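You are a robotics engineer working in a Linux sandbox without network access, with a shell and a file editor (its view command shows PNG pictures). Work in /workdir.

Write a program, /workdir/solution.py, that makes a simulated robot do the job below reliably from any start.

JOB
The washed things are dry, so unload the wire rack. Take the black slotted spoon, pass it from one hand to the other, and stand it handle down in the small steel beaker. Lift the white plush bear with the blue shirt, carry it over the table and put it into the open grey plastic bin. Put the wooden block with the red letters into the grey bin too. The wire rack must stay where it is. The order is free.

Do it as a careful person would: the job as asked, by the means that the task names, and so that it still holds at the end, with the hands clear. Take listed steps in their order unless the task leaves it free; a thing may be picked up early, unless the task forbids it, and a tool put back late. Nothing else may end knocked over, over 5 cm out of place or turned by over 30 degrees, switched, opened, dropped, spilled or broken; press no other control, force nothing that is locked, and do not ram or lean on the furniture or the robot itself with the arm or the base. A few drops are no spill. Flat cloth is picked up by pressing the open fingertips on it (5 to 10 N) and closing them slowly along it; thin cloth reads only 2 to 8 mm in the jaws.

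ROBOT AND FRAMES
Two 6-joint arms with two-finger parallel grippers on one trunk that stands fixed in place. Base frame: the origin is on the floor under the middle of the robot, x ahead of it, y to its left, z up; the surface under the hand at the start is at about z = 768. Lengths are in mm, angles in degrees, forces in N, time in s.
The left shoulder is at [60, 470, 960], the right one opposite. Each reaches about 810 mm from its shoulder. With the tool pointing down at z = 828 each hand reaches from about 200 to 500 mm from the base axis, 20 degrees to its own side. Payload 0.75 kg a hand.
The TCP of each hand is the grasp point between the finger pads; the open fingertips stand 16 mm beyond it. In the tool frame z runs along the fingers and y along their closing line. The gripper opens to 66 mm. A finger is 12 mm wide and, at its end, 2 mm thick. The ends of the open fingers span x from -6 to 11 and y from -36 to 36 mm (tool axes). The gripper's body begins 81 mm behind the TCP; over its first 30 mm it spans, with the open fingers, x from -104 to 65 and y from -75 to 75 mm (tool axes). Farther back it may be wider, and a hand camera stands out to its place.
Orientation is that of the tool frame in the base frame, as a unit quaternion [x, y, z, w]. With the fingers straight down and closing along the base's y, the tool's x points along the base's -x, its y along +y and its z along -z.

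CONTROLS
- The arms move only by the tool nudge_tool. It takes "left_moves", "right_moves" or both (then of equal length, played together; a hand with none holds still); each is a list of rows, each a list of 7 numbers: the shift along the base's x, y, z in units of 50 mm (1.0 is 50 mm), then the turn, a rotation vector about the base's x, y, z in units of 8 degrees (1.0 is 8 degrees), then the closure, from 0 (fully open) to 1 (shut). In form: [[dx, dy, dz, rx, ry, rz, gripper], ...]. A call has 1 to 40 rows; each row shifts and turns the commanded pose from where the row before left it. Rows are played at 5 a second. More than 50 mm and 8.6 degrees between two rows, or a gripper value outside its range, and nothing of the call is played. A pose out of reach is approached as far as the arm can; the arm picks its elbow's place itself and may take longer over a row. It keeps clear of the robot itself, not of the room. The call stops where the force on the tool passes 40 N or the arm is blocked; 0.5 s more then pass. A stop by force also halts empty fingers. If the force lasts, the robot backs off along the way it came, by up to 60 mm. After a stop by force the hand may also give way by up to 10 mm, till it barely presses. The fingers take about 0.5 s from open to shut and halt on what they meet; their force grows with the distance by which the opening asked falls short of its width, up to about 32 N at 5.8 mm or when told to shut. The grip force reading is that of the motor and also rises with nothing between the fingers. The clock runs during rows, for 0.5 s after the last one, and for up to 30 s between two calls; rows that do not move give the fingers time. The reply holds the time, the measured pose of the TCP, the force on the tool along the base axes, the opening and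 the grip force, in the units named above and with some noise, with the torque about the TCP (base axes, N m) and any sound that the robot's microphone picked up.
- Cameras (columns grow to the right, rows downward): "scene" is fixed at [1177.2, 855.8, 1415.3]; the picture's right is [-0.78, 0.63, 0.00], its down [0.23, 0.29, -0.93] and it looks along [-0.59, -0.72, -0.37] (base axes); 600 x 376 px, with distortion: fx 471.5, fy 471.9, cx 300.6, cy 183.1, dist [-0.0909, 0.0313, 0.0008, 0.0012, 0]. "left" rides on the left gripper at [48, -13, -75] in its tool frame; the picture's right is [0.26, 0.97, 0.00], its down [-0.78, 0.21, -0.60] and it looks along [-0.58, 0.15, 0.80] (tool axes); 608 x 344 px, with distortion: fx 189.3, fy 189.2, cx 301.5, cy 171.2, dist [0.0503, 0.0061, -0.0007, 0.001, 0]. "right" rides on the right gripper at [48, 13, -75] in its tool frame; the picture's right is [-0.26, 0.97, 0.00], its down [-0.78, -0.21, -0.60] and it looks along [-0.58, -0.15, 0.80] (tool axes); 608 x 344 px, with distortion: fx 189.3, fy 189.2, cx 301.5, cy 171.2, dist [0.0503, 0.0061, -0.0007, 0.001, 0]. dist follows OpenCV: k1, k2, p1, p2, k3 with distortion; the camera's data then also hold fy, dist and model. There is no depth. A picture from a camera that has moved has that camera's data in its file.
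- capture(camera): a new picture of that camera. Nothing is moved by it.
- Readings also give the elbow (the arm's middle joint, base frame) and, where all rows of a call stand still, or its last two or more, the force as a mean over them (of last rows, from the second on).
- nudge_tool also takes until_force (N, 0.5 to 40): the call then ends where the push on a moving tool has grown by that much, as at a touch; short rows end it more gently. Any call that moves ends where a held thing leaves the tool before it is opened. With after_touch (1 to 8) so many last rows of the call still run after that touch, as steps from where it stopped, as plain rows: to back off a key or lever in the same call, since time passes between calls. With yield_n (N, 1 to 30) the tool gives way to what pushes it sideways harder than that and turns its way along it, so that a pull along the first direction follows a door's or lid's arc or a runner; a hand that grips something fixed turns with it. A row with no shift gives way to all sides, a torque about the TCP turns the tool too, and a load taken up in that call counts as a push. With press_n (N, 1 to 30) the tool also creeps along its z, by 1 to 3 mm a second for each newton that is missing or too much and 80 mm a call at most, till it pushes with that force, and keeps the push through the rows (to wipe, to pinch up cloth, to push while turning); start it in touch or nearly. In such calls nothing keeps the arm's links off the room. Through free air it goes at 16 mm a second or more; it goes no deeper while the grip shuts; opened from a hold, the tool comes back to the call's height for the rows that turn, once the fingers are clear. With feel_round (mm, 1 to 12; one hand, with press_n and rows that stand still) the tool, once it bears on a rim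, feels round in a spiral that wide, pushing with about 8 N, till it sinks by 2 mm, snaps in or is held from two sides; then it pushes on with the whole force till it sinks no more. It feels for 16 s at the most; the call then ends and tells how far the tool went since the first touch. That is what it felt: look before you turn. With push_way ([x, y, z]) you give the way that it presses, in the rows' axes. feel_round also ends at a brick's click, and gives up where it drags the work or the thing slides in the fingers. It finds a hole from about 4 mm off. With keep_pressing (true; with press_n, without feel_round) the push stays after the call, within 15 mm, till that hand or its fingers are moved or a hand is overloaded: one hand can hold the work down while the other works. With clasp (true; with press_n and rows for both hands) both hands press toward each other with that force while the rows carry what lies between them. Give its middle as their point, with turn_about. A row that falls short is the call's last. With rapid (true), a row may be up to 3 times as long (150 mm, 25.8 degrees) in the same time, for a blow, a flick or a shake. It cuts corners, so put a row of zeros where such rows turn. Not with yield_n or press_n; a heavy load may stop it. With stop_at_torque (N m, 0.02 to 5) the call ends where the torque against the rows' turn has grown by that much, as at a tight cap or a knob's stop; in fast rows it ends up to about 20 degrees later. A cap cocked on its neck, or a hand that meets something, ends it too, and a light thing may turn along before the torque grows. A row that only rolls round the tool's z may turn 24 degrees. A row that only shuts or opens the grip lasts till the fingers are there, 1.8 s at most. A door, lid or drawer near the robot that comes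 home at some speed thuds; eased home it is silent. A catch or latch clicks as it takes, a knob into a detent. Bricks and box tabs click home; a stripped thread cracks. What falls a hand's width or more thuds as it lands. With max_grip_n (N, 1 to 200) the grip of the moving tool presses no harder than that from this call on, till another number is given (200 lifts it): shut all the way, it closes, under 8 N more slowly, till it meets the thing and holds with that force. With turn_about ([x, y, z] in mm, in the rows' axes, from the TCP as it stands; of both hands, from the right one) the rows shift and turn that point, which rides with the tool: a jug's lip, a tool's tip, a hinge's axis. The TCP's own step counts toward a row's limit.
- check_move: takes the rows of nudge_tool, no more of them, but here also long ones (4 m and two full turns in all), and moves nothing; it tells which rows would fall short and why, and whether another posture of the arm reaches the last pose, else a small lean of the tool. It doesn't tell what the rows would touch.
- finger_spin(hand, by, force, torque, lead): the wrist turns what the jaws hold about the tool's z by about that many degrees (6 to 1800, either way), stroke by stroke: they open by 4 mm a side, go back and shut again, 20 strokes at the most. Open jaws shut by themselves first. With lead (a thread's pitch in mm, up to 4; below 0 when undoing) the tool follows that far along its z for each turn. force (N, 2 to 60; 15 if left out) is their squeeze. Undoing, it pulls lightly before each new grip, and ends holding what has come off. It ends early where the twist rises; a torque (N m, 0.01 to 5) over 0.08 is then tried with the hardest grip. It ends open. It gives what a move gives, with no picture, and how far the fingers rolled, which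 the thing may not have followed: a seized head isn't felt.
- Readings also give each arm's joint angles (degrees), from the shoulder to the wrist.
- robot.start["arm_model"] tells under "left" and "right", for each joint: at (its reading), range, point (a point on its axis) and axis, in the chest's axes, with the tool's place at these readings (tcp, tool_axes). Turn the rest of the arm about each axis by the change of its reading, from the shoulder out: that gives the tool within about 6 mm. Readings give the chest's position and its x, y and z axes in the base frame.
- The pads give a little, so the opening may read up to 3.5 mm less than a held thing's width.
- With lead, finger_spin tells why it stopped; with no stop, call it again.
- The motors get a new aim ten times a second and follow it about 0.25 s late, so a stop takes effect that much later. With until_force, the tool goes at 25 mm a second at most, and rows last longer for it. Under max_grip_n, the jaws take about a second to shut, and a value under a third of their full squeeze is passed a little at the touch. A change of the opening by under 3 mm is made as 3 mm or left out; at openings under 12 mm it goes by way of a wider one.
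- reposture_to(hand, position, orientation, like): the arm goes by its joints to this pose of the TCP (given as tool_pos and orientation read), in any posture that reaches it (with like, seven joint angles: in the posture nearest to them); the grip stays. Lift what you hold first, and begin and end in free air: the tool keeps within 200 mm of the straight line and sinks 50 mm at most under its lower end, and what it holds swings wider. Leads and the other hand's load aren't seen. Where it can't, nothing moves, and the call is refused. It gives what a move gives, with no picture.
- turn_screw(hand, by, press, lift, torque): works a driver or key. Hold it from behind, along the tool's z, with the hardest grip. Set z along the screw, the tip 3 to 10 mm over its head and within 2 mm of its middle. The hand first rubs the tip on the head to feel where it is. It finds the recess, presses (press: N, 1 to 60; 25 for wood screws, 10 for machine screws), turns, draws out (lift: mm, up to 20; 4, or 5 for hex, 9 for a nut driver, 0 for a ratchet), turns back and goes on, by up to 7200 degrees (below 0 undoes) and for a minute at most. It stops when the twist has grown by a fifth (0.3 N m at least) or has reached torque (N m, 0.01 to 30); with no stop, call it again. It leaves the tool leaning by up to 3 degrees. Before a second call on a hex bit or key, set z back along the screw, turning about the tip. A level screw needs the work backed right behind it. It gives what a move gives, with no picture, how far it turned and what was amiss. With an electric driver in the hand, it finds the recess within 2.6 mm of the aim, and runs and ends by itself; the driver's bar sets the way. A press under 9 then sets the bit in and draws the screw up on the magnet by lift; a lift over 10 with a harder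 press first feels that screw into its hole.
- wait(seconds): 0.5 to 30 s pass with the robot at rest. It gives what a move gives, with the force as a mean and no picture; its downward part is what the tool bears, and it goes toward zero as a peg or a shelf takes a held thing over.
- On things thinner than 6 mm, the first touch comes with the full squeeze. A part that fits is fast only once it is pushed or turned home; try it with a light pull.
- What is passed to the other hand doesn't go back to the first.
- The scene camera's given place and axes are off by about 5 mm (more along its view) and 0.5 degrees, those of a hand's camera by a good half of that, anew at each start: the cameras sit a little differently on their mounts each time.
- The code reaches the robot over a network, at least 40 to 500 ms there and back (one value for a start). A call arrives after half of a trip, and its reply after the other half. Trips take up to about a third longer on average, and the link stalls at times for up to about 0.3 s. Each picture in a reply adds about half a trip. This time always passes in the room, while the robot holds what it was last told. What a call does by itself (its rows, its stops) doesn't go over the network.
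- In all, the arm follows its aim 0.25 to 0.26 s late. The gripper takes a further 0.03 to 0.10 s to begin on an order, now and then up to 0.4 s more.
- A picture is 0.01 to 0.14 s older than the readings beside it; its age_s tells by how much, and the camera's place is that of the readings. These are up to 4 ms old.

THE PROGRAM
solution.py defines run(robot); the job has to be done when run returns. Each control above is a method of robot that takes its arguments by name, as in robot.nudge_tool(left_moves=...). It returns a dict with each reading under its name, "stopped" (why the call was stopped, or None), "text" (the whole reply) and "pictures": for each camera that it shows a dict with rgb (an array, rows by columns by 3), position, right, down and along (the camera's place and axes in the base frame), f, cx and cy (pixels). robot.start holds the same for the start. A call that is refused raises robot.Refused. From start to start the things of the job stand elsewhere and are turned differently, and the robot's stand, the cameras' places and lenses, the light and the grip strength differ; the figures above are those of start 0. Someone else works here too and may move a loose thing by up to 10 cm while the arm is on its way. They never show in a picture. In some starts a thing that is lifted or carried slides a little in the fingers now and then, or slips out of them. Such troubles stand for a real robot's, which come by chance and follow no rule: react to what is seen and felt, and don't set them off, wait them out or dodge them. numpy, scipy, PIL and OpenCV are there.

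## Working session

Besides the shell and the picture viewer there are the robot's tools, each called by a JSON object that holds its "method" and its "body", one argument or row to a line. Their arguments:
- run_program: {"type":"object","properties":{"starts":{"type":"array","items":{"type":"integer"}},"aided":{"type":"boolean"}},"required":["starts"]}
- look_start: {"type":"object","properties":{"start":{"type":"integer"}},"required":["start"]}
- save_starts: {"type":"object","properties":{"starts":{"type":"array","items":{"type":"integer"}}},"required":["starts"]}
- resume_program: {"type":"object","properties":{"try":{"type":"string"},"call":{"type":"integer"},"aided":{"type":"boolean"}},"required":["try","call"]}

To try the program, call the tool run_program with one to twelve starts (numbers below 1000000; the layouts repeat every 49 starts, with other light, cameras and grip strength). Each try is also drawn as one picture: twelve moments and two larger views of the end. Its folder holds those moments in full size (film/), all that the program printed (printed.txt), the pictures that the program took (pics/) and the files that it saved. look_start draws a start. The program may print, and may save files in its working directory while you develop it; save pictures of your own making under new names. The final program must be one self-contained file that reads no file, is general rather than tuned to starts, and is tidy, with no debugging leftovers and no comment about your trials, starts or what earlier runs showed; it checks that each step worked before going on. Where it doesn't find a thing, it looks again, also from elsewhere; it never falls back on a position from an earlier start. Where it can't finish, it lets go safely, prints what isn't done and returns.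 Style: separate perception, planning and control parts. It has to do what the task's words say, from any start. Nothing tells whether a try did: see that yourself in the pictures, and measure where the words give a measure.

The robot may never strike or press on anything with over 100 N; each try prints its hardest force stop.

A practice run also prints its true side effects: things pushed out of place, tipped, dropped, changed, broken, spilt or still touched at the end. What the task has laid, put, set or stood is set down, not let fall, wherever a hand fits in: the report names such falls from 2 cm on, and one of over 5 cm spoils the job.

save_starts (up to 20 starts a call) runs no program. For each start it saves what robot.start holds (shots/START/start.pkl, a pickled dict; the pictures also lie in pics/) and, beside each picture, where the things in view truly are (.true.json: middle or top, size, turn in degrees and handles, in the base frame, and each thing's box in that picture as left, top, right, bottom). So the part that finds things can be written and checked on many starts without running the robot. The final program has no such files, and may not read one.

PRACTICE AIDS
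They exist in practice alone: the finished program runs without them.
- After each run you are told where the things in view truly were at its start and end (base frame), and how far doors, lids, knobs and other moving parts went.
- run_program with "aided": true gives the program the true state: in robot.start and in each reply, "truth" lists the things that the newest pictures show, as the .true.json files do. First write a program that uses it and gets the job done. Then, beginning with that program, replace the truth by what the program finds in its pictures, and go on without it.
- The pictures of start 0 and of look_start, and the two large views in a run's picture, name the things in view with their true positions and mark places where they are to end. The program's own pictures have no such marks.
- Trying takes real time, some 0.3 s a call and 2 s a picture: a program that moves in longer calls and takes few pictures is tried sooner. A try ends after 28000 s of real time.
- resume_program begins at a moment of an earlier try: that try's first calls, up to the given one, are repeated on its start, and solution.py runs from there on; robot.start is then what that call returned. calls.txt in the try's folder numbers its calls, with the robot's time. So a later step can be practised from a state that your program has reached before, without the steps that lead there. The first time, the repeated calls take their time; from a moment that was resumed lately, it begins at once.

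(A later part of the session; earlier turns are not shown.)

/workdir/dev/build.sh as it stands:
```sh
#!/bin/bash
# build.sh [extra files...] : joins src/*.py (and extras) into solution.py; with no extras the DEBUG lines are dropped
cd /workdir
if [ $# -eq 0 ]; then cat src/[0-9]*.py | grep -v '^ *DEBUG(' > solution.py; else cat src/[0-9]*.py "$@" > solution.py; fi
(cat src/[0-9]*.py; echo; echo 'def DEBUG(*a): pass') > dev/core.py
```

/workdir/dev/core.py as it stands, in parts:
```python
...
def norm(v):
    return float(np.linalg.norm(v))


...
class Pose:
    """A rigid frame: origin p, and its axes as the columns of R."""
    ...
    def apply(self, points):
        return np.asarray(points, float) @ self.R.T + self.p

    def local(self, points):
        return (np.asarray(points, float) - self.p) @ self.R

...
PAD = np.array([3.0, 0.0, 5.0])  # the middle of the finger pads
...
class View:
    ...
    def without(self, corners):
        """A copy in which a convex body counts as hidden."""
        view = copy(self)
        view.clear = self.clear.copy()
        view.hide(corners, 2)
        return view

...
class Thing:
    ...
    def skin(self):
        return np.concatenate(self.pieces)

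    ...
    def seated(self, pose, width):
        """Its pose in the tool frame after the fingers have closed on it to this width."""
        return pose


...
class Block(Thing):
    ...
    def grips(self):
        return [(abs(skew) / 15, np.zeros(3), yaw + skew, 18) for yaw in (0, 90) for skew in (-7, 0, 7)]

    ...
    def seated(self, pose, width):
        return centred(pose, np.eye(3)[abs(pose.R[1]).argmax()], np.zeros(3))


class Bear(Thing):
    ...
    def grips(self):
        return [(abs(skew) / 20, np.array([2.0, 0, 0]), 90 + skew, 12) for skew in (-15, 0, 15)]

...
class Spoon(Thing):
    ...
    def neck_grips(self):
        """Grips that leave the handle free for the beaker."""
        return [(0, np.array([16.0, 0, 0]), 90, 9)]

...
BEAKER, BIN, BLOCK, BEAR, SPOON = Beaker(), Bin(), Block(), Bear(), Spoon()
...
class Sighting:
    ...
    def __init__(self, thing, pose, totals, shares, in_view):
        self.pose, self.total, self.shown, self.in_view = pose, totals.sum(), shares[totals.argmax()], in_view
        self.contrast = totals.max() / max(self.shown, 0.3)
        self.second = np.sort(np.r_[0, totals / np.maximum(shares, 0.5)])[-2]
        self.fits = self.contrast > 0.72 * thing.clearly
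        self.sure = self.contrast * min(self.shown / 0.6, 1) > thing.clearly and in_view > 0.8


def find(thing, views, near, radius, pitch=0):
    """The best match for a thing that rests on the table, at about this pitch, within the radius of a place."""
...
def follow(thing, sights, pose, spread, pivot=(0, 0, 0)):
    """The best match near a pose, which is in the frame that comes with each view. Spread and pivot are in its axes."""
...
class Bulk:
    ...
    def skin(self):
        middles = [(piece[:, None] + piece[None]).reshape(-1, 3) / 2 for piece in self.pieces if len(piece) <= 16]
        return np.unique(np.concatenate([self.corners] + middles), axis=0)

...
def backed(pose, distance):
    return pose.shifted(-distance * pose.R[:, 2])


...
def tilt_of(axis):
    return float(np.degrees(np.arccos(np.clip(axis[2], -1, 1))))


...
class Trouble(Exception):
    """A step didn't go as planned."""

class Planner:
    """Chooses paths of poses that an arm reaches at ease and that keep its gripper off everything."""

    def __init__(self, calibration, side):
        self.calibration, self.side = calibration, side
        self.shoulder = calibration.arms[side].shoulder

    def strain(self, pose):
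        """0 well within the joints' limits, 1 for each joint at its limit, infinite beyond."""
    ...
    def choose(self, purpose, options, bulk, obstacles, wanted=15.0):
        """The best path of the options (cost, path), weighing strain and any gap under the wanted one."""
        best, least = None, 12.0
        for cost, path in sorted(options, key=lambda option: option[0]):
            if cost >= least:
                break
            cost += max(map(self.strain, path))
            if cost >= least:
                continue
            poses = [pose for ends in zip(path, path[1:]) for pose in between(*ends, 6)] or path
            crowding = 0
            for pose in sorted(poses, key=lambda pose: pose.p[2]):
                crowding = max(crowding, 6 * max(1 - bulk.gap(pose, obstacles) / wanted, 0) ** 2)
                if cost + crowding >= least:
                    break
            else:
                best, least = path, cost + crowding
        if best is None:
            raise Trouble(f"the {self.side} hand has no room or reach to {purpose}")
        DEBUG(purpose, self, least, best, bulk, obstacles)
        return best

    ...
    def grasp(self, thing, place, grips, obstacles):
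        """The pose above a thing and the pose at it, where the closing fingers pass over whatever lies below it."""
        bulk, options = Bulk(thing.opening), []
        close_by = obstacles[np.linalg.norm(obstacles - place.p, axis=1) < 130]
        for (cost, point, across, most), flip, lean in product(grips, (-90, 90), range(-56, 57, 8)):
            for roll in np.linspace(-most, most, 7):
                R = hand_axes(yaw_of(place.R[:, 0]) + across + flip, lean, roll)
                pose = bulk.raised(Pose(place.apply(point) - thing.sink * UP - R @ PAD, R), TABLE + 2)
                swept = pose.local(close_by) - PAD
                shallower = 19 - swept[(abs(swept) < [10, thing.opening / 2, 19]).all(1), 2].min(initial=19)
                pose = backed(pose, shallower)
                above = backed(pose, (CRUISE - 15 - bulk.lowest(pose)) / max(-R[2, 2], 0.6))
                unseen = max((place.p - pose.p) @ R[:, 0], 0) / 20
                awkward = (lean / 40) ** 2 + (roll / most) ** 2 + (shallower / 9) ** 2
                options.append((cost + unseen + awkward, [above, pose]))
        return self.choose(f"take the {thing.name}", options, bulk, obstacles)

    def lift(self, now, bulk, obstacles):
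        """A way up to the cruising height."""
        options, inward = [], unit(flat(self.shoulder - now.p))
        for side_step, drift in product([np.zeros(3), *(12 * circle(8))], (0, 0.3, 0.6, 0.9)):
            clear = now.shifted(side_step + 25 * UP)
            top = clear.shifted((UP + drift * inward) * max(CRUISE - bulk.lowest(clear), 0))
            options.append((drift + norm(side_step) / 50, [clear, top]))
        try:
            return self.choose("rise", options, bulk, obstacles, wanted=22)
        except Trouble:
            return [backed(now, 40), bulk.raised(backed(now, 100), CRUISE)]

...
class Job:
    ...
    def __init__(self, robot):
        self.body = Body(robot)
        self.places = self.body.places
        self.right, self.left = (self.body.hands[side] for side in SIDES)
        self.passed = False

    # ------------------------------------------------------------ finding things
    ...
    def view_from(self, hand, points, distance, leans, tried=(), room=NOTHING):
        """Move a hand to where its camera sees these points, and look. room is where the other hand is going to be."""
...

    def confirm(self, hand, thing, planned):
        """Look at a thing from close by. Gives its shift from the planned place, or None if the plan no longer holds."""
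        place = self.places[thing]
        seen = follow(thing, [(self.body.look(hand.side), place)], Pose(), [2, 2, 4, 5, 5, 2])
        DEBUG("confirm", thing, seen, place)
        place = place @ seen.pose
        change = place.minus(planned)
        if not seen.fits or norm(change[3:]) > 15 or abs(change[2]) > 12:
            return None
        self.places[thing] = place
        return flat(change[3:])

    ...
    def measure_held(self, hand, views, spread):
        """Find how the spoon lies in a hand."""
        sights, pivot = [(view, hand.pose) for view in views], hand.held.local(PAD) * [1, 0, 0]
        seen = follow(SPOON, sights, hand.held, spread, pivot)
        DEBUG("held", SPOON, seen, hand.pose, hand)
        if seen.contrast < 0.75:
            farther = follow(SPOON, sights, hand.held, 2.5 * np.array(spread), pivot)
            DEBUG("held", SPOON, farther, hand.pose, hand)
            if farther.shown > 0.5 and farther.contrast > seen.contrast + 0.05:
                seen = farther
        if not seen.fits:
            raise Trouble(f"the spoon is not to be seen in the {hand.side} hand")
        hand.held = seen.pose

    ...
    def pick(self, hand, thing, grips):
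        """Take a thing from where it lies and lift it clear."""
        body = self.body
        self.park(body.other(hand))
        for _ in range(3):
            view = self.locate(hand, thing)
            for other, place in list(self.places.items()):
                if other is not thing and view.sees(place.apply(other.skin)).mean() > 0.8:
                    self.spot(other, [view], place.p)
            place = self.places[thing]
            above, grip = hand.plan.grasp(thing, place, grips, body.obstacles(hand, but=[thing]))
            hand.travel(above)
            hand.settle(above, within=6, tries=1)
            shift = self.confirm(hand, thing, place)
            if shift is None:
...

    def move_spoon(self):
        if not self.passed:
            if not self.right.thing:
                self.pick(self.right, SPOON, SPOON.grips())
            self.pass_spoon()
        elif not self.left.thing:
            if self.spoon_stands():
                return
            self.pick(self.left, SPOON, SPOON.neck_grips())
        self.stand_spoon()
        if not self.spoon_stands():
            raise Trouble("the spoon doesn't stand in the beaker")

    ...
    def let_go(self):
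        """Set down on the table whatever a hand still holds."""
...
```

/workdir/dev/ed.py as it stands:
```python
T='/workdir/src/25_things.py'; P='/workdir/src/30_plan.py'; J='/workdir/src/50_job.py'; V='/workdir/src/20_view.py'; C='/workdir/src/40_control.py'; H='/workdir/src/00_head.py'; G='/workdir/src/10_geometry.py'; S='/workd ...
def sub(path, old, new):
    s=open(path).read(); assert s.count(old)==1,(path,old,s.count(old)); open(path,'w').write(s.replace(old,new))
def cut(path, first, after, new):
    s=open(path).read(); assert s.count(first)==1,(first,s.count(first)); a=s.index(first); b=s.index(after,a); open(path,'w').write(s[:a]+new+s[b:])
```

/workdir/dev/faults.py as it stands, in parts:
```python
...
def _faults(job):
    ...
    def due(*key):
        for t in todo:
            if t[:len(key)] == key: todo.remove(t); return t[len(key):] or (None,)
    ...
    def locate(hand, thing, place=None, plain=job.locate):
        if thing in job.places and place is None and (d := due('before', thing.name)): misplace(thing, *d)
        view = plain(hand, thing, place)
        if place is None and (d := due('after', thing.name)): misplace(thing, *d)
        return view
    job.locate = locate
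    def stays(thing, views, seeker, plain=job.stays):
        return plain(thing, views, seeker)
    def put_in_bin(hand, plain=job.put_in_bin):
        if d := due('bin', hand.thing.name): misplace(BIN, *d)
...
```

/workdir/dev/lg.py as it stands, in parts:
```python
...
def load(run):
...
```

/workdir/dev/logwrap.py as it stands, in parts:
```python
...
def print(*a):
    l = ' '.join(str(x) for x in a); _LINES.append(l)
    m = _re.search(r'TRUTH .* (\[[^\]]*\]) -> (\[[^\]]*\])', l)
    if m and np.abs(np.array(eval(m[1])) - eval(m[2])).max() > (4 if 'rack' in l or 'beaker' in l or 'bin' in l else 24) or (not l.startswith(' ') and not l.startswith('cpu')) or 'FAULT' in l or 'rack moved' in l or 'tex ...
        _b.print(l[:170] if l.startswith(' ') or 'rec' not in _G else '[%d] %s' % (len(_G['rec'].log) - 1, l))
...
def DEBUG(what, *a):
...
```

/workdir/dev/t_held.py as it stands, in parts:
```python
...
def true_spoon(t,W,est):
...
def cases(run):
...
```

```bash
cd /workdir && cat > dev/t_held2.py <<'E'
import sys, glob, os; sys.argv=['x','new']+sys.argv[1:]; sys.path.insert(0,'/workdir/dev')
from t_held import *
SP=[[14,10,3,6,2,4],[6,8,8,5,4,3],[4,5,8,6,3,2],[2,2,3,3,1,1]]; E={k:[] for k in range(4)}
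for run in [r.split('/')[-1] for a in sys.argv[2:] for r in sorted(glob.glob('/workdir/runs/'+a))]:
    k=0
    for n,side,vs,held,pose,tr,W in cases(run):
        k=0 if side=='right' else min(k+1,3)
        if k==0: held=SPOON.seated(held,vs[-1].hands[side][1])
        if k==3: b=Pose(*pickle.load(open('/workdir/runs/%s/log.pkl'%run,'rb'))[3][n]['places']['beaker']); vs=[v.without(b.apply(BEAKER.skin[::5])) for v in vs]
        spread=np.array(SP[k],float); sights=[(v,pose) for v in vs]; pivot=held.local(PAD)*[1,0,0]; row=[]
        for m in (1,2.5):
            f=follow(SPOON,sights,held,m*spread,pivot); est=pose@f.pose; t=true_spoon(tr,W,est); P=SPOON.bowl.p if k==0 else SPOON.end
            row+=[f.total,f.second,norm(est.apply(P)-t.apply(P))]
        E[k].append(row)
        if row[0]<.6 or row[3]>row[0]+.04 or row[2]>13: print(run,n,k,' '.join('%.2f'%x for x in row))
np.set_printoptions(precision=2)
for k in E: print(k,len(E[k]),np.percentile(E[k],[0,20,50,100],axis=0).T.tolist().__repr__()[:0],*np.percentile(E[k],[0,20,50,100],axis=0).T)
E
(python dev/t_held2.py '017*' > /tmp/o.txt 2>&1 &); python dev/t_held2.py '016*' '018*' 015_start10; sleep 8; cat /tmp/o.txt
```

```text
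016_start15 92 1 1.14 0.81 3.72 1.21 0.82 3.91
016_start16 83 0 0.56 0.44 14.66 0.63 0.36 1.73
016_start17 101 2 0.90 0.67 7.72 0.95 0.61 7.90
016_start17 106 3 0.63 0.14 8.45 0.77 0.45 21.99
016_start18 100 2 0.99 0.81 5.33 1.03 0.84 5.41
016_start18 103 3 0.55 0.00 3.35 0.59 0.03 5.27
018_start32 140 3 0.58 0.00 6.92 0.63 0.20 21.51
018_start33 89 0 0.56 0.35 6.51 0.58 0.32 4.60
018_start33 94 0 0.57 0.38 7.25 0.57 0.39 9.50
018_start33 107 0 0.64 0.36 18.43 0.64 0.36 15.76
018_start34 156 2 0.91 0.77 12.89 0.99 0.76 12.98
018_start35 155 2 1.08 0.90 6.97 1.13 0.84 6.05
018_start37 187 0 0.30 0.06 105.19 0.46 0.00 202.88
018_start37 200 0 0.28 0.03 114.73 0.45 0.00 206.63
018_start37 213 0 0.30 0.05 115.12 0.46 0.01 207.31
015_start10 91 0 0.60 0.40 6.72 0.82 0.43 10.16
015_start10 103 1 0.41 0.01 4.55 0.40 0.00 11.08
015_start10 141 2 0.97 0.83 5.44 1.08 0.76 4.64
0 17  [0.28 0.56 0.63 0.75] [0.03 0.35 0.38 0.44] [  0.8    2.83   6.72 115.12] [0.45 0.57 0.64 0.82] [0.   0.32 0.36 0.43] [  0.88   2.85   4.03 207.31]
1 12  [0.41 0.98 1.01 1.15] [0.01 0.7  0.72 0.83] [3.63 4.16 4.76 8.75] [0.4  0.94 1.01 1.21] [0.   0.63 0.73 0.86] [ 3.49  3.93  4.9  11.08]
2 11  [0.88 0.91 0.99 1.27] [0.67 0.73 0.83 0.92] [ 4.51  5.33  6.39 12.89] [0.89 0.99 1.03 1.27] [0.61 0.73 0.84 0.9 ] [ 3.64  4.64  5.82 12.98]
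3 13  [0.55 0.64 0.67 1.15] [0.   0.14 0.22 0.87] [ 3.35  5.26  6.92 11.2 ] [0.59 0.65 0.69 1.15] [0.03 0.17 0.27 0.87] [ 3.45  4.95  7.01 21.99]
017_start22 102 3 0.54 0.04 6.72 0.54 0.04 8.28
017_start23 82 0 0.62 0.41 4.11 0.66 0.36 1.83
017_start26 85 0 0.57 0.00 3.75 0.60 0.02 2.98
017_start28 98 1 0.98 0.73 5.48 1.05 0.73 5.94
017_start30 87 0 0.64 0.40 2.03 0.69 0.40 4.34
0 12  [0.57 0.62 0.64 0.73] [0.   0.39 0.4  0.44] [2.03 2.77 3.69 6.01] [0.6  0.64 0.66 0.71] [0.02 0.36 0.38 0.44] [ 1.83  3.    4.22 10.35]
1 12  [0.79 0.99 1.09 1.18] [0.54 0.7  0.74 0.9 ] [4.49 4.66 5.65 6.43] [0.83 1.03 1.08 1.17] [0.56 0.63 0.76 0.93] [3.06 4.8  5.51 9.44]
2 12  [0.95 0.97 1.05 1.22] [0.57 0.82 0.85 0.94] [ 4.84  5.39  6.12 10.69] [0.93 0.99 1.06 1.2 ] [0.63 0.75 0.83 0.93] [ 2.99  5.65  6.14 13.22]
3 12  [0.54 0.62 0.67 0.83] [0.   0.02 0.21 0.43] [ 6.01  6.21  8.27 11.71] [0.54 0.65 0.69 0.86] [0.   0.05 0.22 0.49] [ 4.61  5.51  7.08 11.13]
```

```bash
cd /workdir && python - <<'E'
import sys; sys.path.insert(0,'dev')
from ed import *
sub(T,"        self.contrast = totals.max() / max(self.shown, 0.3)\n","        self.contrast = totals.max() / max(self.shown, 0.6)\n")
sub(T,"self.sure = self.contrast * min(self.shown / 0.6, 1) > thing.clearly and in_view > 0.8","self.sure = self.contrast > thing.clearly and in_view > 0.8")
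sub(J,"if farther.shown > 0.5 and farther.contrast > seen.contrast + 0.05:","if farther.contrast > seen.contrast + 0.05:")
sub(P,"awkward = (lean / 40) ** 2 + (roll / most) ** 2","awkward = (tilt_of(abs(R[:, 2] @ place.R)) / 40) ** 2 + (roll / most) ** 2")
sub(J,"    def confirm(self, hand, thing, planned):",'''    def survey(self, hand, thing):
        """Find a thing from several sides, since it may have fallen and lean on something."""
        place, views, tried = self.places[thing], [], []
        for _ in range(6):
            views.append(self.view_from(hand, place.apply(thing.skin), 1.2 * thing.distance, thing.leans, tried))
            tried.append(hand.pose)
            seen = max((find(thing, views[-4:], place.p, 180, pitch) for pitch in thing.pitches), key=lambda s: s.total)
            DEBUG("spot", thing, seen)
            DEBUG("second", seen.second)
            place = seen.pose if seen.fits else place
            if len(views) > 2 and seen.second > 0.75 * thing.clearly:
                self.places[thing] = place
                return views[-1]
        return self.locate(hand, thing)

    def confirm(self, hand, thing, planned):''')
sub(J,"            view = self.locate(hand, thing)\n            for other,","            view = self.survey(hand, thing) if thing in self.handled else self.locate(hand, thing)\n            self.handled.add(thing)\n            for other,")
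sub(J,"        self.passed = False\n","        self.handled, self.passed = set(), False\n")
sub(J,"            self.pick(self.left, SPOON, SPOON.neck_grips())\n","            self.pick_again()\n")
sub(J,"    def move_spoon(self):",'''    def pick_again(self):
        """Take up by its neck the spoon that the left hand has lost; if that is hemmed in, lay it elsewhere first."""
        try:
            self.pick(self.left, SPOON, SPOON.neck_grips())
        except NoRoom:
            self.pick(self.left, SPOON, SPOON.grips())
            self.let_go()
            self.pick(self.left, SPOON, SPOON.neck_grips())

    def move_spoon(self):''')
sub(P,'''class Planner:''','''class NoRoom(Trouble):
    """The planner has found no way."""


class Planner:''')
sub(P,'raise Trouble(f"the {self.side} hand has no room or reach to {purpose}")','raise NoRoom(f"the {self.side} hand has no room or reach to {purpose}")')
sub(P,"        except Trouble:\n            return [backed(now, 40)","        except NoRoom:\n            return [backed(now, 40)")
sub(J,"            except Trouble:\n                above, down =","            except NoRoom:\n                above, down =")
L='/workdir/dev/faults.py'
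sub(L,"    def stays(thing, views, seeker, plain=job.stays):\n        return plain(thing, views, seeker)\n","    if due('skip'): job.stow = lambda thing: None\n")
E
cat > /tmp/plan.py <<'E'
PLAN = {
 37: [('skip',),('drop','spoon','right',1.0),('drop','spoon','left',0.0)],
 38: [('skip',),('drop','spoon','right',0.5),('drop','spoon','left',0.5)],
 39: [('skip',),('drop','spoon','right',0.7),('drop','spoon','left',0.25)],
 40: [('skip',),('drop','spoon','right',0.3),('drop','spoon','left',1.0)],
 41: [('skip',),('drop','spoon','right',1.0),('drop','spoon','left',0.75)],
 42: [('skip',),('drop','spoon','left',0.0)],
}
PLAN[37]=PLAN[37][1:]
E
sed -i "s/^PLAN\[37\].*/for _k in PLAN: PLAN[_k] = PLAN[_k][1:]/" /tmp/plan.py; dev/build.sh dev/logwrap.py dev/faults.py /tmp/plan.py && python -c "import solution" && python dev/fake.py "range(0,2)" 2>&1 | tail -8
```

```text
Traceback (most recent call last):
  File "/workdir/dev/fake.py", line 30, in <module>
    r.read=g; r.thing=th; r.held=th.seated(g.inv()@b.places.pop(th)); r.width={BEAR:12,BLOCK:33,SPOON:8}[th]
                                 ~~~~~~~~~^^^^^^^^^^^^^^^^^^^^^^^^^^
TypeError: Thing.seated() missing 1 required positional argument: 'width'
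```

{"method": "run_program", "body": {
  "starts": [37,38,39,40,41,42],
  "aided": true
}}

```text
start 37: the program ran to its end; ended at 518 s after 169 calls; force stops 0; side effects: none; picture: runs/019_start37/film.png
truly, at the start (base frame, mm): slotted spoon middle [291.0, -96.0, 779.0], turned -84.0 degrees; steel beaker top [397.0, 199.0, 771.0], turned 158.0 degrees; plush toy middle [476.0, -174.0, 802.0]; grey toy bin top [345.0, -472.0, 772.0], turned 88.0 degrees; letter block middle [482.0, -35.0, 785.0], turned -90.0 degrees; steel beaker middle [397.0, 199.0, 818.0], turned 158.0 degrees; wire rack middle [422.0, -115.0, 823.0], turned -91.0 degrees; grey toy bin middle [345.0, -472.0, 805.0], turned 88.0 degrees
truly, at the end (base frame, mm): slotted spoon middle [491.0, -52.0, 780.0], turned 150.0 degrees; steel beaker top [397.0, 199.0, 771.0], turned 158.0 degrees; plush toy middle [347.0, -461.0, 801.0]; letter block middle [317.0, -559.0, 789.0], turned 177.0 degrees; wire rack middle [422.0, -115.0, 823.0], turned -91.0 degrees; steel beaker middle [397.0, 199.0, 818.0], turned 158.0 degrees; grey toy bin middle [345.0, -472.0, 805.0], turned 88.0 degrees
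    FAULT plan 37 [('drop', 'spoon', 'right', 1.0), ('drop', 'spoon', 'left', 0.0)]
    FAULT drop spoon right [433.3 -40.4 931.6]
    [96] text: heard: thud
[97] Trouble: the spoon has slipped out of the right hand
[112] Trouble: the right hand has missed the spoon
[130] Trouble: the right hand has missed the spoon
[149] Trouble: the right hand has missed the spoon
[167] Trouble: the right hand has missed the spoon
[169] Not done: spoon into the beaker

start 38: the program ran to its end; ended at 658 s after 192 calls; force stops 0; side effects: none; picture: runs/019_start38/film.png
truly, at the start (base frame, mm): slotted spoon middle [291.0, -146.0, 779.0], turned -84.0 degrees; steel beaker top [438.0, 133.0, 771.0], turned 155.0 degrees; plush toy middle [476.0, -224.0, 802.0]; grey toy bin top [534.0, -520.0, 772.0], turned -97.0 degrees; letter block middle [482.0, -85.0, 785.0], turned -90.0 degrees; steel beaker middle [438.0, 133.0, 818.0], turned 155.0 degrees; wire rack middle [422.0, -165.0, 823.0], turned -91.0 degrees
truly, at the end (base frame, mm): slotted spoon middle [389.0, 39.0, 773.0], turned -82.0 degrees; steel beaker top [438.0, 133.0, 771.0], turned 155.0 degrees; plush toy middle [539.0, -507.0, 801.0]; letter block middle [538.0, -616.0, 789.0], turned 170.0 degrees; steel beaker middle [438.0, 133.0, 818.0], turned 155.0 degrees; wire rack middle [422.0, -165.0, 823.0], turned -91.0 degrees; grey toy bin middle [534.0, -520.0, 805.0], turned -97.0 degrees
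truly, parts that move: latch of network plug A turns from 0 (shut) to 4 (open) degrees: -0 at the start, -0 to -0 on the way, -0 at the end
    FAULT plan 38 [('drop', 'spoon', 'right', 0.5), ('drop', 'spoon', 'left', 0.5)]
    FAULT drop spoon right [380.4 -77.5 947.8]
    [82] text: heard: thud
[83] Trouble: the spoon has slipped out of the right hand
    FAULT drop spoon left [ 428.1   92.5 1026.6]
    [119] text: heard: thud
[120] Trouble: the spoon has slipped out of the left hand
[144] Trouble: something keeps the left hand from the spoon
[167] Trouble: something keeps the left hand from the spoon
[190] Trouble: something keeps the left hand from the spoon
[192] Not done: spoon into the beaker

start 39: the program ran to its end; ended at 613 s after 177 calls; force stops 0; side effects: slotted spoon was dropped, not set down; picture: runs/019_start39/film.png
truly, at the start (base frame, mm): slotted spoon middle [291.0, -146.0, 779.0], turned -84.0 degrees; steel beaker top [401.0, 151.0, 771.0], turned -92.0 degrees; plush toy middle [476.0, -224.0, 802.0]; grey toy bin top [423.0, -536.0, 772.0], turned -144.0 degrees; letter block middle [482.0, -85.0, 785.0], turned -90.0 degrees; steel beaker middle [401.0, 151.0, 818.0], turned -92.0 degrees; wire rack middle [422.0, -165.0, 823.0], turned -91.0 degrees; grey toy bin middle [423.0, -536.0, 805.0], turned -144.0 degrees
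truly, at the end (base frame, mm): slotted spoon middle [432.0, -113.0, 780.0], turned -155.0 degrees; steel beaker top [401.0, 151.0, 771.0], turned -92.0 degrees; plush toy middle [421.0, -514.0, 801.0]; grey toy bin top [423.0, -536.0, 772.0], turned -145.0 degrees; letter block middle [359.0, -606.0, 789.0], turned 118.0 degrees; steel beaker middle [401.0, 151.0, 818.0], turned -92.0 degrees; grey toy bin middle [423.0, -536.0, 805.0], turned -145.0 degrees; wire rack middle [423.0, -162.0, 823.0], turned -91.0 degrees
truly, parts that move: latch of network plug A turns from 0 (shut) to 4 (open) degrees: -0 at the start, -0 to -0 on the way, -0 at the end
    FAULT plan 39 [('drop', 'spoon', 'right', 0.7), ('drop', 'spoon', 'left', 0.25)]
    FAULT drop spoon right [401.5 -47.6 945. ]
    [91] text: heard: thud
[92] Trouble: the spoon has slipped out of the right hand
[109] Trouble: the spoon has slipped out of the right hand
    FAULT drop spoon left [ 378.7   74.3 1017.2]
    [150] text: heard: thud
[151] Trouble: the spoon has slipped out of the left hand
[165] Trouble: the left hand has no room or reach to take the spoon
[177] Trouble: the left hand has no room or reach to take the spoon
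[177] Not done: spoon into the beaker

start 40: the program ran to its end; ended at 622 s after 180 calls; force stops 0; side effects: none; picture: runs/019_start40/film.png
truly, at the start (base frame, mm): slotted spoon middle [341.0, -96.0, 779.0], turned -84.0 degrees; steel beaker top [453.0, 170.0, 771.0], turned 73.0 degrees; plush toy middle [526.0, -174.0, 802.0]; letter block middle [532.0, -35.0, 785.0], turned -90.0 degrees; steel beaker middle [453.0, 170.0, 818.0], turned 73.0 degrees; wire rack middle [472.0, -115.0, 823.0], turned -91.0 degrees; grey toy bin middle [465.0, -541.0, 805.0], turned 132.0 degrees
truly, at the end (base frame, mm): steel beaker top [453.0, 170.0, 771.0], turned 73.0 degrees; plush toy middle [459.0, -561.0, 802.0]; letter block middle [413.0, -464.0, 789.0], turned -137.0 degrees; steel beaker middle [453.0, 170.0, 818.0], turned 73.0 degrees
    FAULT plan 40 [('drop', 'spoon', 'right', 0.3), ('drop', 'spoon', 'left', 1.0)]
    FAULT drop spoon right [372.7 -70.1 927.8]
    [86] text: heard: thud, thud
[87] Trouble: the spoon has slipped out of the right hand
[100] Trouble: the right hand has no room or reach to take the spoon
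[136] Trouble: the spoon is not to be seen
[144] Trouble: the right hand has no room or reach to take the spoon
[180] Trouble: the spoon is not to be seen
[180] Not done: spoon into the beaker

start 41: the program ran to its end; ended at 1038 s after 259 calls; force stops 0; side effects: none; picture: runs/019_start41/film.png
truly, at the start (base frame, mm): slotted spoon middle [291.0, -96.0, 779.0], turned -84.0 degrees; steel beaker top [376.0, 136.0, 771.0], turned 30.0 degrees; plush toy middle [476.0, -174.0, 802.0]; grey toy bin top [404.0, -533.0, 772.0], turned 62.0 degrees; letter block middle [482.0, -35.0, 785.0], turned -90.0 degrees; steel beaker middle [376.0, 136.0, 818.0], turned 30.0 degrees; wire rack middle [422.0, -115.0, 823.0], turned -91.0 degrees; grey toy bin middle [404.0, -533.0, 805.0], turned 62.0 degrees
truly, at the end (base frame, mm): slotted spoon middle [423.0, -11.0, 781.0], turned -1.0 degrees; steel beaker top [376.0, 136.0, 771.0], turned 30.0 degrees; plush toy middle [399.0, -513.0, 801.0]; letter block middle [341.0, -603.0, 789.0], turned 148.0 degrees; wire rack middle [422.0, -115.0, 823.0], turned -91.0 degrees; steel beaker middle [376.0, 136.0, 818.0], turned 30.0 degrees; grey toy bin middle [404.0, -533.0, 805.0], turned 62.0 degrees
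    FAULT plan 41 [('drop', 'spoon', 'right', 1.0), ('drop', 'spoon', 'left', 0.75)]
    FAULT drop spoon right [432.3 -34.5 943.1]
    [83] text: heard: thud
[84] Trouble: the spoon has slipped out of the right hand
[137] Trouble: the spoon is not to be seen
[173] Trouble: the spoon is not to be seen
[209] Trouble: the spoon is not to be seen
[259] Trouble: the spoon is not to be seen
[259] Not done: spoon into the beaker

start 42: the program ran to its end; ended at 477 s after 181 calls; force stops 1, the hardest at 40 N; side effects: none; picture: runs/019_start42/film.png
truly, at the start (base frame, mm): slotted spoon middle [291.0, -46.0, 779.0], turned -84.0 degrees; steel beaker top [420.0, 232.0, 771.0], turned -178.0 degrees; plush toy middle [476.0, -124.0, 802.0]; grey toy bin top [426.0, -421.0, 772.0], turned -123.0 degrees; letter block middle [482.0, 15.0, 785.0], turned -90.0 degrees; steel beaker middle [420.0, 232.0, 818.0], turned -178.0 degrees; wire rack middle [422.0, -65.0, 823.0], turned -91.0 degrees; grey toy bin middle [426.0, -421.0, 805.0], turned -123.0 degrees
truly, at the end (base frame, mm): slotted spoon middle [388.0, 491.0, 773.0], turned -150.0 degrees; steel beaker top [420.0, 232.0, 771.0], turned -178.0 degrees; plush toy middle [441.0, -415.0, 802.0]; letter block middle [360.0, -480.0, 789.0], turned 145.0 degrees; steel beaker middle [420.0, 232.0, 818.0], turned -178.0 degrees; grey toy bin middle [426.0, -421.0, 805.0], turned -123.0 degrees
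truly, parts that move: latch of network plug A turns from 0 (shut) to 4 (open) degrees: -0 at the start, -0 to -0 on the way, -0 at the end
    FAULT plan 42 [('drop', 'spoon', 'left', 0.0)]
    FAULT drop spoon left [412.1  78.8 994. ]
[100] Trouble: the spoon has slipped out of the left hand
[154] Trouble: the spoon is not to be seen in the left hand
[159] Trouble: the spoon is not to be seen in the left hand
[164] Trouble: the spoon is not to be seen in the left hand
[169] Trouble: the spoon is not to be seen in the left hand
[181] Not done: spoon into the beaker
```

```bash
cd /workdir && sed -i 's/th.seated(g.inv()@b.places.pop(th))/th.seated(g.inv()@b.places.pop(th),9)/' dev/fake.py; f(){ echo "== $1"; sed -n "/FAULT drop spoon $2/,\$p" runs/019_start$1/debug.txt | grep -v "second\|spot be\|hint be" | cut -c1-165 | sed 's/  */ /g' | head -$3; }; f 37 right 18; f 38 left 20; f 42 left 44 | tail -34
```

```text
== 37
 FAULT drop spoon right [433.3 -40.4 931.6]
 [96] text: heard: thud
Trouble: the spoon has slipped out of the right hand
 [100 244s] spot spoon c 0.72 s 0.87 v 0.94 sure [485.8 -41.5 779. ] err [ 5.2 7.6 -3. 0.3]
 [102 251s] spot spoon c 0.69 s 0.84 v 0.89 sure [483. -47.3 777.3] err [ 2.4 2. -4.4 1. ]
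 [104 266s] spot spoon c 0.69 s 1.02 v 1.00 sure [482.7 -48.1 777.3] err [ 2. 1.2 -4.3 0.9]
 [104 266s] take the spoon right cost 2.3 gap 8 [ 40 32 58 7 60 -25] z [ -2 17 -98]
 [106 289s] confirm spoon c 0.59 s 1.02 v 1.00 fits [482.1 -49.9 777.4] err [ 1.4 -0.6 -4.2 0.4]
 [109 293s] confirm spoon c 0.63 s 1.02 v 1.00 sure [482.3 -49.8 777.6] err [ 1.6 -0.5 -4. 0.5]
 [110 297s] eased right [-0.1 -0.1 -0.1 -0.4 -1. -0.1] F [2.3 2.3 5.6]
Trouble: the right hand has missed the spoon
 [116 310s] spot spoon c 0.71 s 1.02 v 1.00 sure [482. -48.4 781.6] err [ 0.8 -0.4 -2.7 1.9]
 [118 318s] spot spoon c 0.67 s 1.02 v 1.00 sure [482.8 -45.4 783. ] err [ 1.7 2.5 -1.5 1.7]
 [120 332s] spot spoon c 0.67 s 1.02 v 1.00 sure [482.8 -46. 781.6] err [ 1.8 1.9 -2.8 3.1]
 [120 332s] take the spoon right cost 2.6 gap 8 [ 40 33 59 6 59 -21] z [ -1 17 -98]
 [122 358s] confirm spoon c 0.58 s 1.02 v 1.00 fits [482.7 -47.7 782.9] err [ 1.8 0.2 -1.5 1.7]
 [126 363s] confirm spoon c 0.67 s 1.02 v 1.00 sure [483.4 -46.7 783.8] err [ 2.4 1.1 -0.7 2.4]
 [128 368s] eased right [ 0.1 -0.4 0.1 1.5 0.3 0.9] F [-4.6 -4.1 4.9]
== 38
 FAULT drop spoon left [ 428.1 92.5 1026.6]
 [119] text: heard: thud
Trouble: the spoon has slipped out of the left hand
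 [124 276s] spot spoon c 0.72 s 1.02 v 1.00 sure [379.4 51.3 780.1] err [ 1. 5.8 5.1 179.8]
 [126 287s] spot spoon c 0.88 s 1.02 v 1.00 sure [379.9 47.9 775.9] err [ 1.4 2.5 1. -179.5]
 [128 307s] spot spoon c 0.90 s 1.02 v 1.00 sure [379.2 48.1 775.6] err [ 0.8 2.6 0.8 -179.3]
 [130 335s] spot spoon c 0.89 s 1.02 v 1.00 sure [378.8 48.1 779. ] err [ 0.4 2.6 4.2 -179.6]
 [132 345s] spot spoon c 0.82 s 1.02 v 1.00 sure [378.1 48.5 775.4] err [ -0.3 2.9 0.6 -179.4]
 [134 366s] spot spoon c 0.78 s 1.04 v 1.00 sure [378.6 47.9 773.9] err [ 0.2 2.4 -1. -179.5]
 [134 366s] take the spoon left cost 5.3 gap 8 [ -78 35 86 74 58 -136] z [ 83 -2 -55]
 [137 398s] confirm spoon c 0.77 s 1.04 v 1.00 sure [379.6 48. 774.4] err [ 1.1 2.6 -0.4 -178.9]
 [141 402s] confirm spoon c 0.52 s 0.56 v 1.00 fits [381.2 48.5 773.9] err [ 2.8 3.1 -0.9 -179.7]
 [144 405s] eased left [ -0.4 -0. -0.4 -76.2 1.3 46.6] F [-1.2 8.9 5.8]
Trouble: something keeps the left hand from the spoon
 [148 415s] spot spoon c 0.91 s 1.02 v 1.00 sure [379.9 48.5 779.2] err [ 1.5 3. 4.2 -179.3]
 [150 423s] spot spoon c 0.87 s 1.02 v 1.00 sure [378.7 48.7 775.7] err [ 0.3 3.2 0.9 -179.1]
 [152 438s] spot spoon c 0.86 s 1.02 v 1.00 sure [378.4 48.8 776. ] err [ 0. 3.2 1.3 -179.1]
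 [152 438s] spot bin c 0.59 s 1.00 v 1.00 sure [ 533.3 -514. 843. ] err [-0.6 -2.8 0. -0.2]
 [152 438s] spot block c 0.08 s 0.97 v 1.00 NO [ 429.4 -649.9 785. ] err [-109.6 -42.7 -4. 2. ]
 [154 463s] spot spoon c 0.79 s 1.02 v 1.00 sure [385.3 50.9 778.3] err [ 6.5 4.8 2.8 175.3]
 [119 330s] confirm spoon c 0.52 s 1.02 v 1.00 fits [435.4 100. 780.6] err [-1.2 -0.2 -1.7 -0.1]
 [120 334s] eased left [-0.2 -0.1 0.2 0. -0.2 0.9] F [-1.7 -1.8 4.6]
 [121 336s] took left width 10.8 [-62.4 0. 47.4]
 [121 336s] rise left cost 5.6 gap 2 [ -62 40 45 27 88 -117] z [ 33 25 -91]
 [122] TRUTH wire rack [422.0, -65.0, 823.0] -> [421.0, -61.0, 823.0] -89.0 0
 [123 342s] set the spoon down left cost 0.4 gap 40 [ -20 43 88 44 48 -113] z [ 25 43 -87]
 [130 361s] eased left [ 0.1 -0.5 0.1 2.3 1. 0.5] F [-3. -0.1 29.7]
 [135 371s] spot spoon c 0.91 s 1.02 v 1.00 sure [564.1 490.9 780.8] err [ 1.6 11.1 5.4 0.1]
 [137 377s] spot spoon c 0.89 s 1.04 v 1.00 sure [561.6 486.8 779.5] err [-0.9 7.1 4.5 -0. ]
 [139 387s] spot spoon c 0.88 s 1.02 v 1.00 sure [560.8 486.7 773.8] err [-1.5 7.1 -1.1 -0.2]
 [139 387s] take the spoon left cost 0.0 gap 40 [ 2 35 65 3 60 120] z [ 0 0 -100]
 [142 404s] confirm spoon c 0.76 s 0.89 v 0.89 sure [573.3 487.9 775.5] err [11. 8.2 0.5 -1. ]
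 [145 407s] confirm spoon c 0.92 s 0.87 v 0.87 sure [571.1 487.8 775.2] err [ 8.8 8.1 0.2 -0.7]
 [146 410s] eased left [-0.3 0.1 0.2 -0.3 1.4 -0.4] F [ 1.5 -1. 5.1]
 [147] TRUTH slotted spoon [564.0, 487.0, 773.0] -> [571.0, 498.0, 773.0] 150.0 91
 [147 412s] took left width 7.1 [-14.7 0. 9.6]
 [149 418s] reach the beaker left cost 2.6 gap 6 [-64 38 98 90 91 26] z [87 50 0]
 [149 418s] look right cost 7.7 gap 40 [ 45 62 63 31 55 -44] z [ 12 70 -71]
 [154 429s] held spoon c 0.07 s 0.04 v 0.18 NO [ 449.8 182.4 1016.6] err [ 2.5 1.3 -3.4 -2.8] change [-1.3 -0.2 -1.3] tip [-110.4 2.5 9.3] tilt 2/2
 [154 429s] held spoon c 0.24 s 0.15 v 0.32 NO [ 443.6 181.3 1003.7] err [ -3.1 1. -17. 25.3] change [ -3.6 -15.2 -9.8] tip [-118.7 14.3 -22.5] tilt 19/2
Trouble: the spoon is not to be seen in the left hand
 [154 429s] reach the beaker left cost 2.3 gap 6 [-64 38 97 90 91 27] z [87 50 0]
 [154 429s] look right cost 7.5 gap 40 [ 44 63 63 32 55 -45] z [ 12 70 -71]
 [159 434s] held spoon c 0.07 s 0.04 v 0.18 NO [ 450.5 180.8 1019.1] err [ 2.2 1.6 -4. -12.3] change [-1.3 -0.7 -0.6] tip [-110.6 1.1 8.6] tilt 2/2
 [159 434s] held spoon c 0.25 s 0.16 v 0.33 NO [ 443.4 177.6 1008. ] err [ -4.4 -0.5 -15.8 26.4] change [ 0.9 -15.4 -9.2] tip [-117.1 15.4 -23.9] tilt 19/2
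Trouble: the spoon is not to be seen in the left hand
 [159 434s] reach the beaker left cost 2.3 gap 6 [-64 38 97 90 91 27] z [87 50 0]
 [159 434s] look right cost 7.5 gap 40 [ 44 62 62 32 55 -45] z [ 12 70 -71]
 [164 439s] held spoon c 0.07 s 0.04 v 0.18 NO [ 451. 179.4 1019.9] err [ 1.8 1.3 -4.2 -6.7] change [-1.1 -1.1 -0.7] tip [-110.7 1.3 7.9] tilt 3/2
 [164 439s] held spoon c 0.25 s 0.16 v 0.31 NO [ 444.1 178.5 1003.8] err [ -4.6 1.1 -21. 20.6] change [ -2. -14.8 -7.4] tip [-122.9 9.9 -21.8] tilt 17/2
Trouble: the spoon is not to be seen in the left hand
 [164 439s] reach the beaker left cost 2.3 gap 6 [-64 38 97 90 91 27] z [87 50 0]
 [164 439s] look right cost 7.5 gap 40 [ 44 62 62 32 55 -45] z [ 12 70 -71]
 [169 444s] held spoon c 0.07 s 0.04 v 0.18 NO [ 451.4 178.7 1020.1] err [ 2.1 1.6 -4. -1.5] change [-0.7 -1.5 -0.9] tip [-110.6 1.7 7. ] tilt 3/2
```

```bash
cd /workdir && wc -l src/*.py && cat dev/build.sh && ls runs | tail -20
```

```text
   22 src/00_head.py
  114 src/10_geometry.py
   57 src/15_shapes.py
  344 src/20_view.py
  309 src/25_things.py
  215 src/30_plan.py
  187 src/40_control.py
  428 src/50_job.py
 1676 total
#!/bin/bash
# build.sh [extra files...] : joins src/*.py (and extras) into solution.py; with no extras the DEBUG lines are dropped
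cd /workdir
if [ $# -eq 0 ]; then cat src/[0-9]*.py | grep -v '^ *DEBUG(' > solution.py; else cat src/[0-9]*.py "$@" > solution.py; fi
(cat src/[0-9]*.py; echo; echo 'def DEBUG(*a): pass') > dev/core.py
017_start24
017_start25
017_start26
017_start27
017_start28
017_start29
017_start30
017_start31
018_start32
018_start33
018_start34
018_start35
018_start37
018_start38
019_start37
019_start38
019_start39
019_start40
019_start41
019_start42
```

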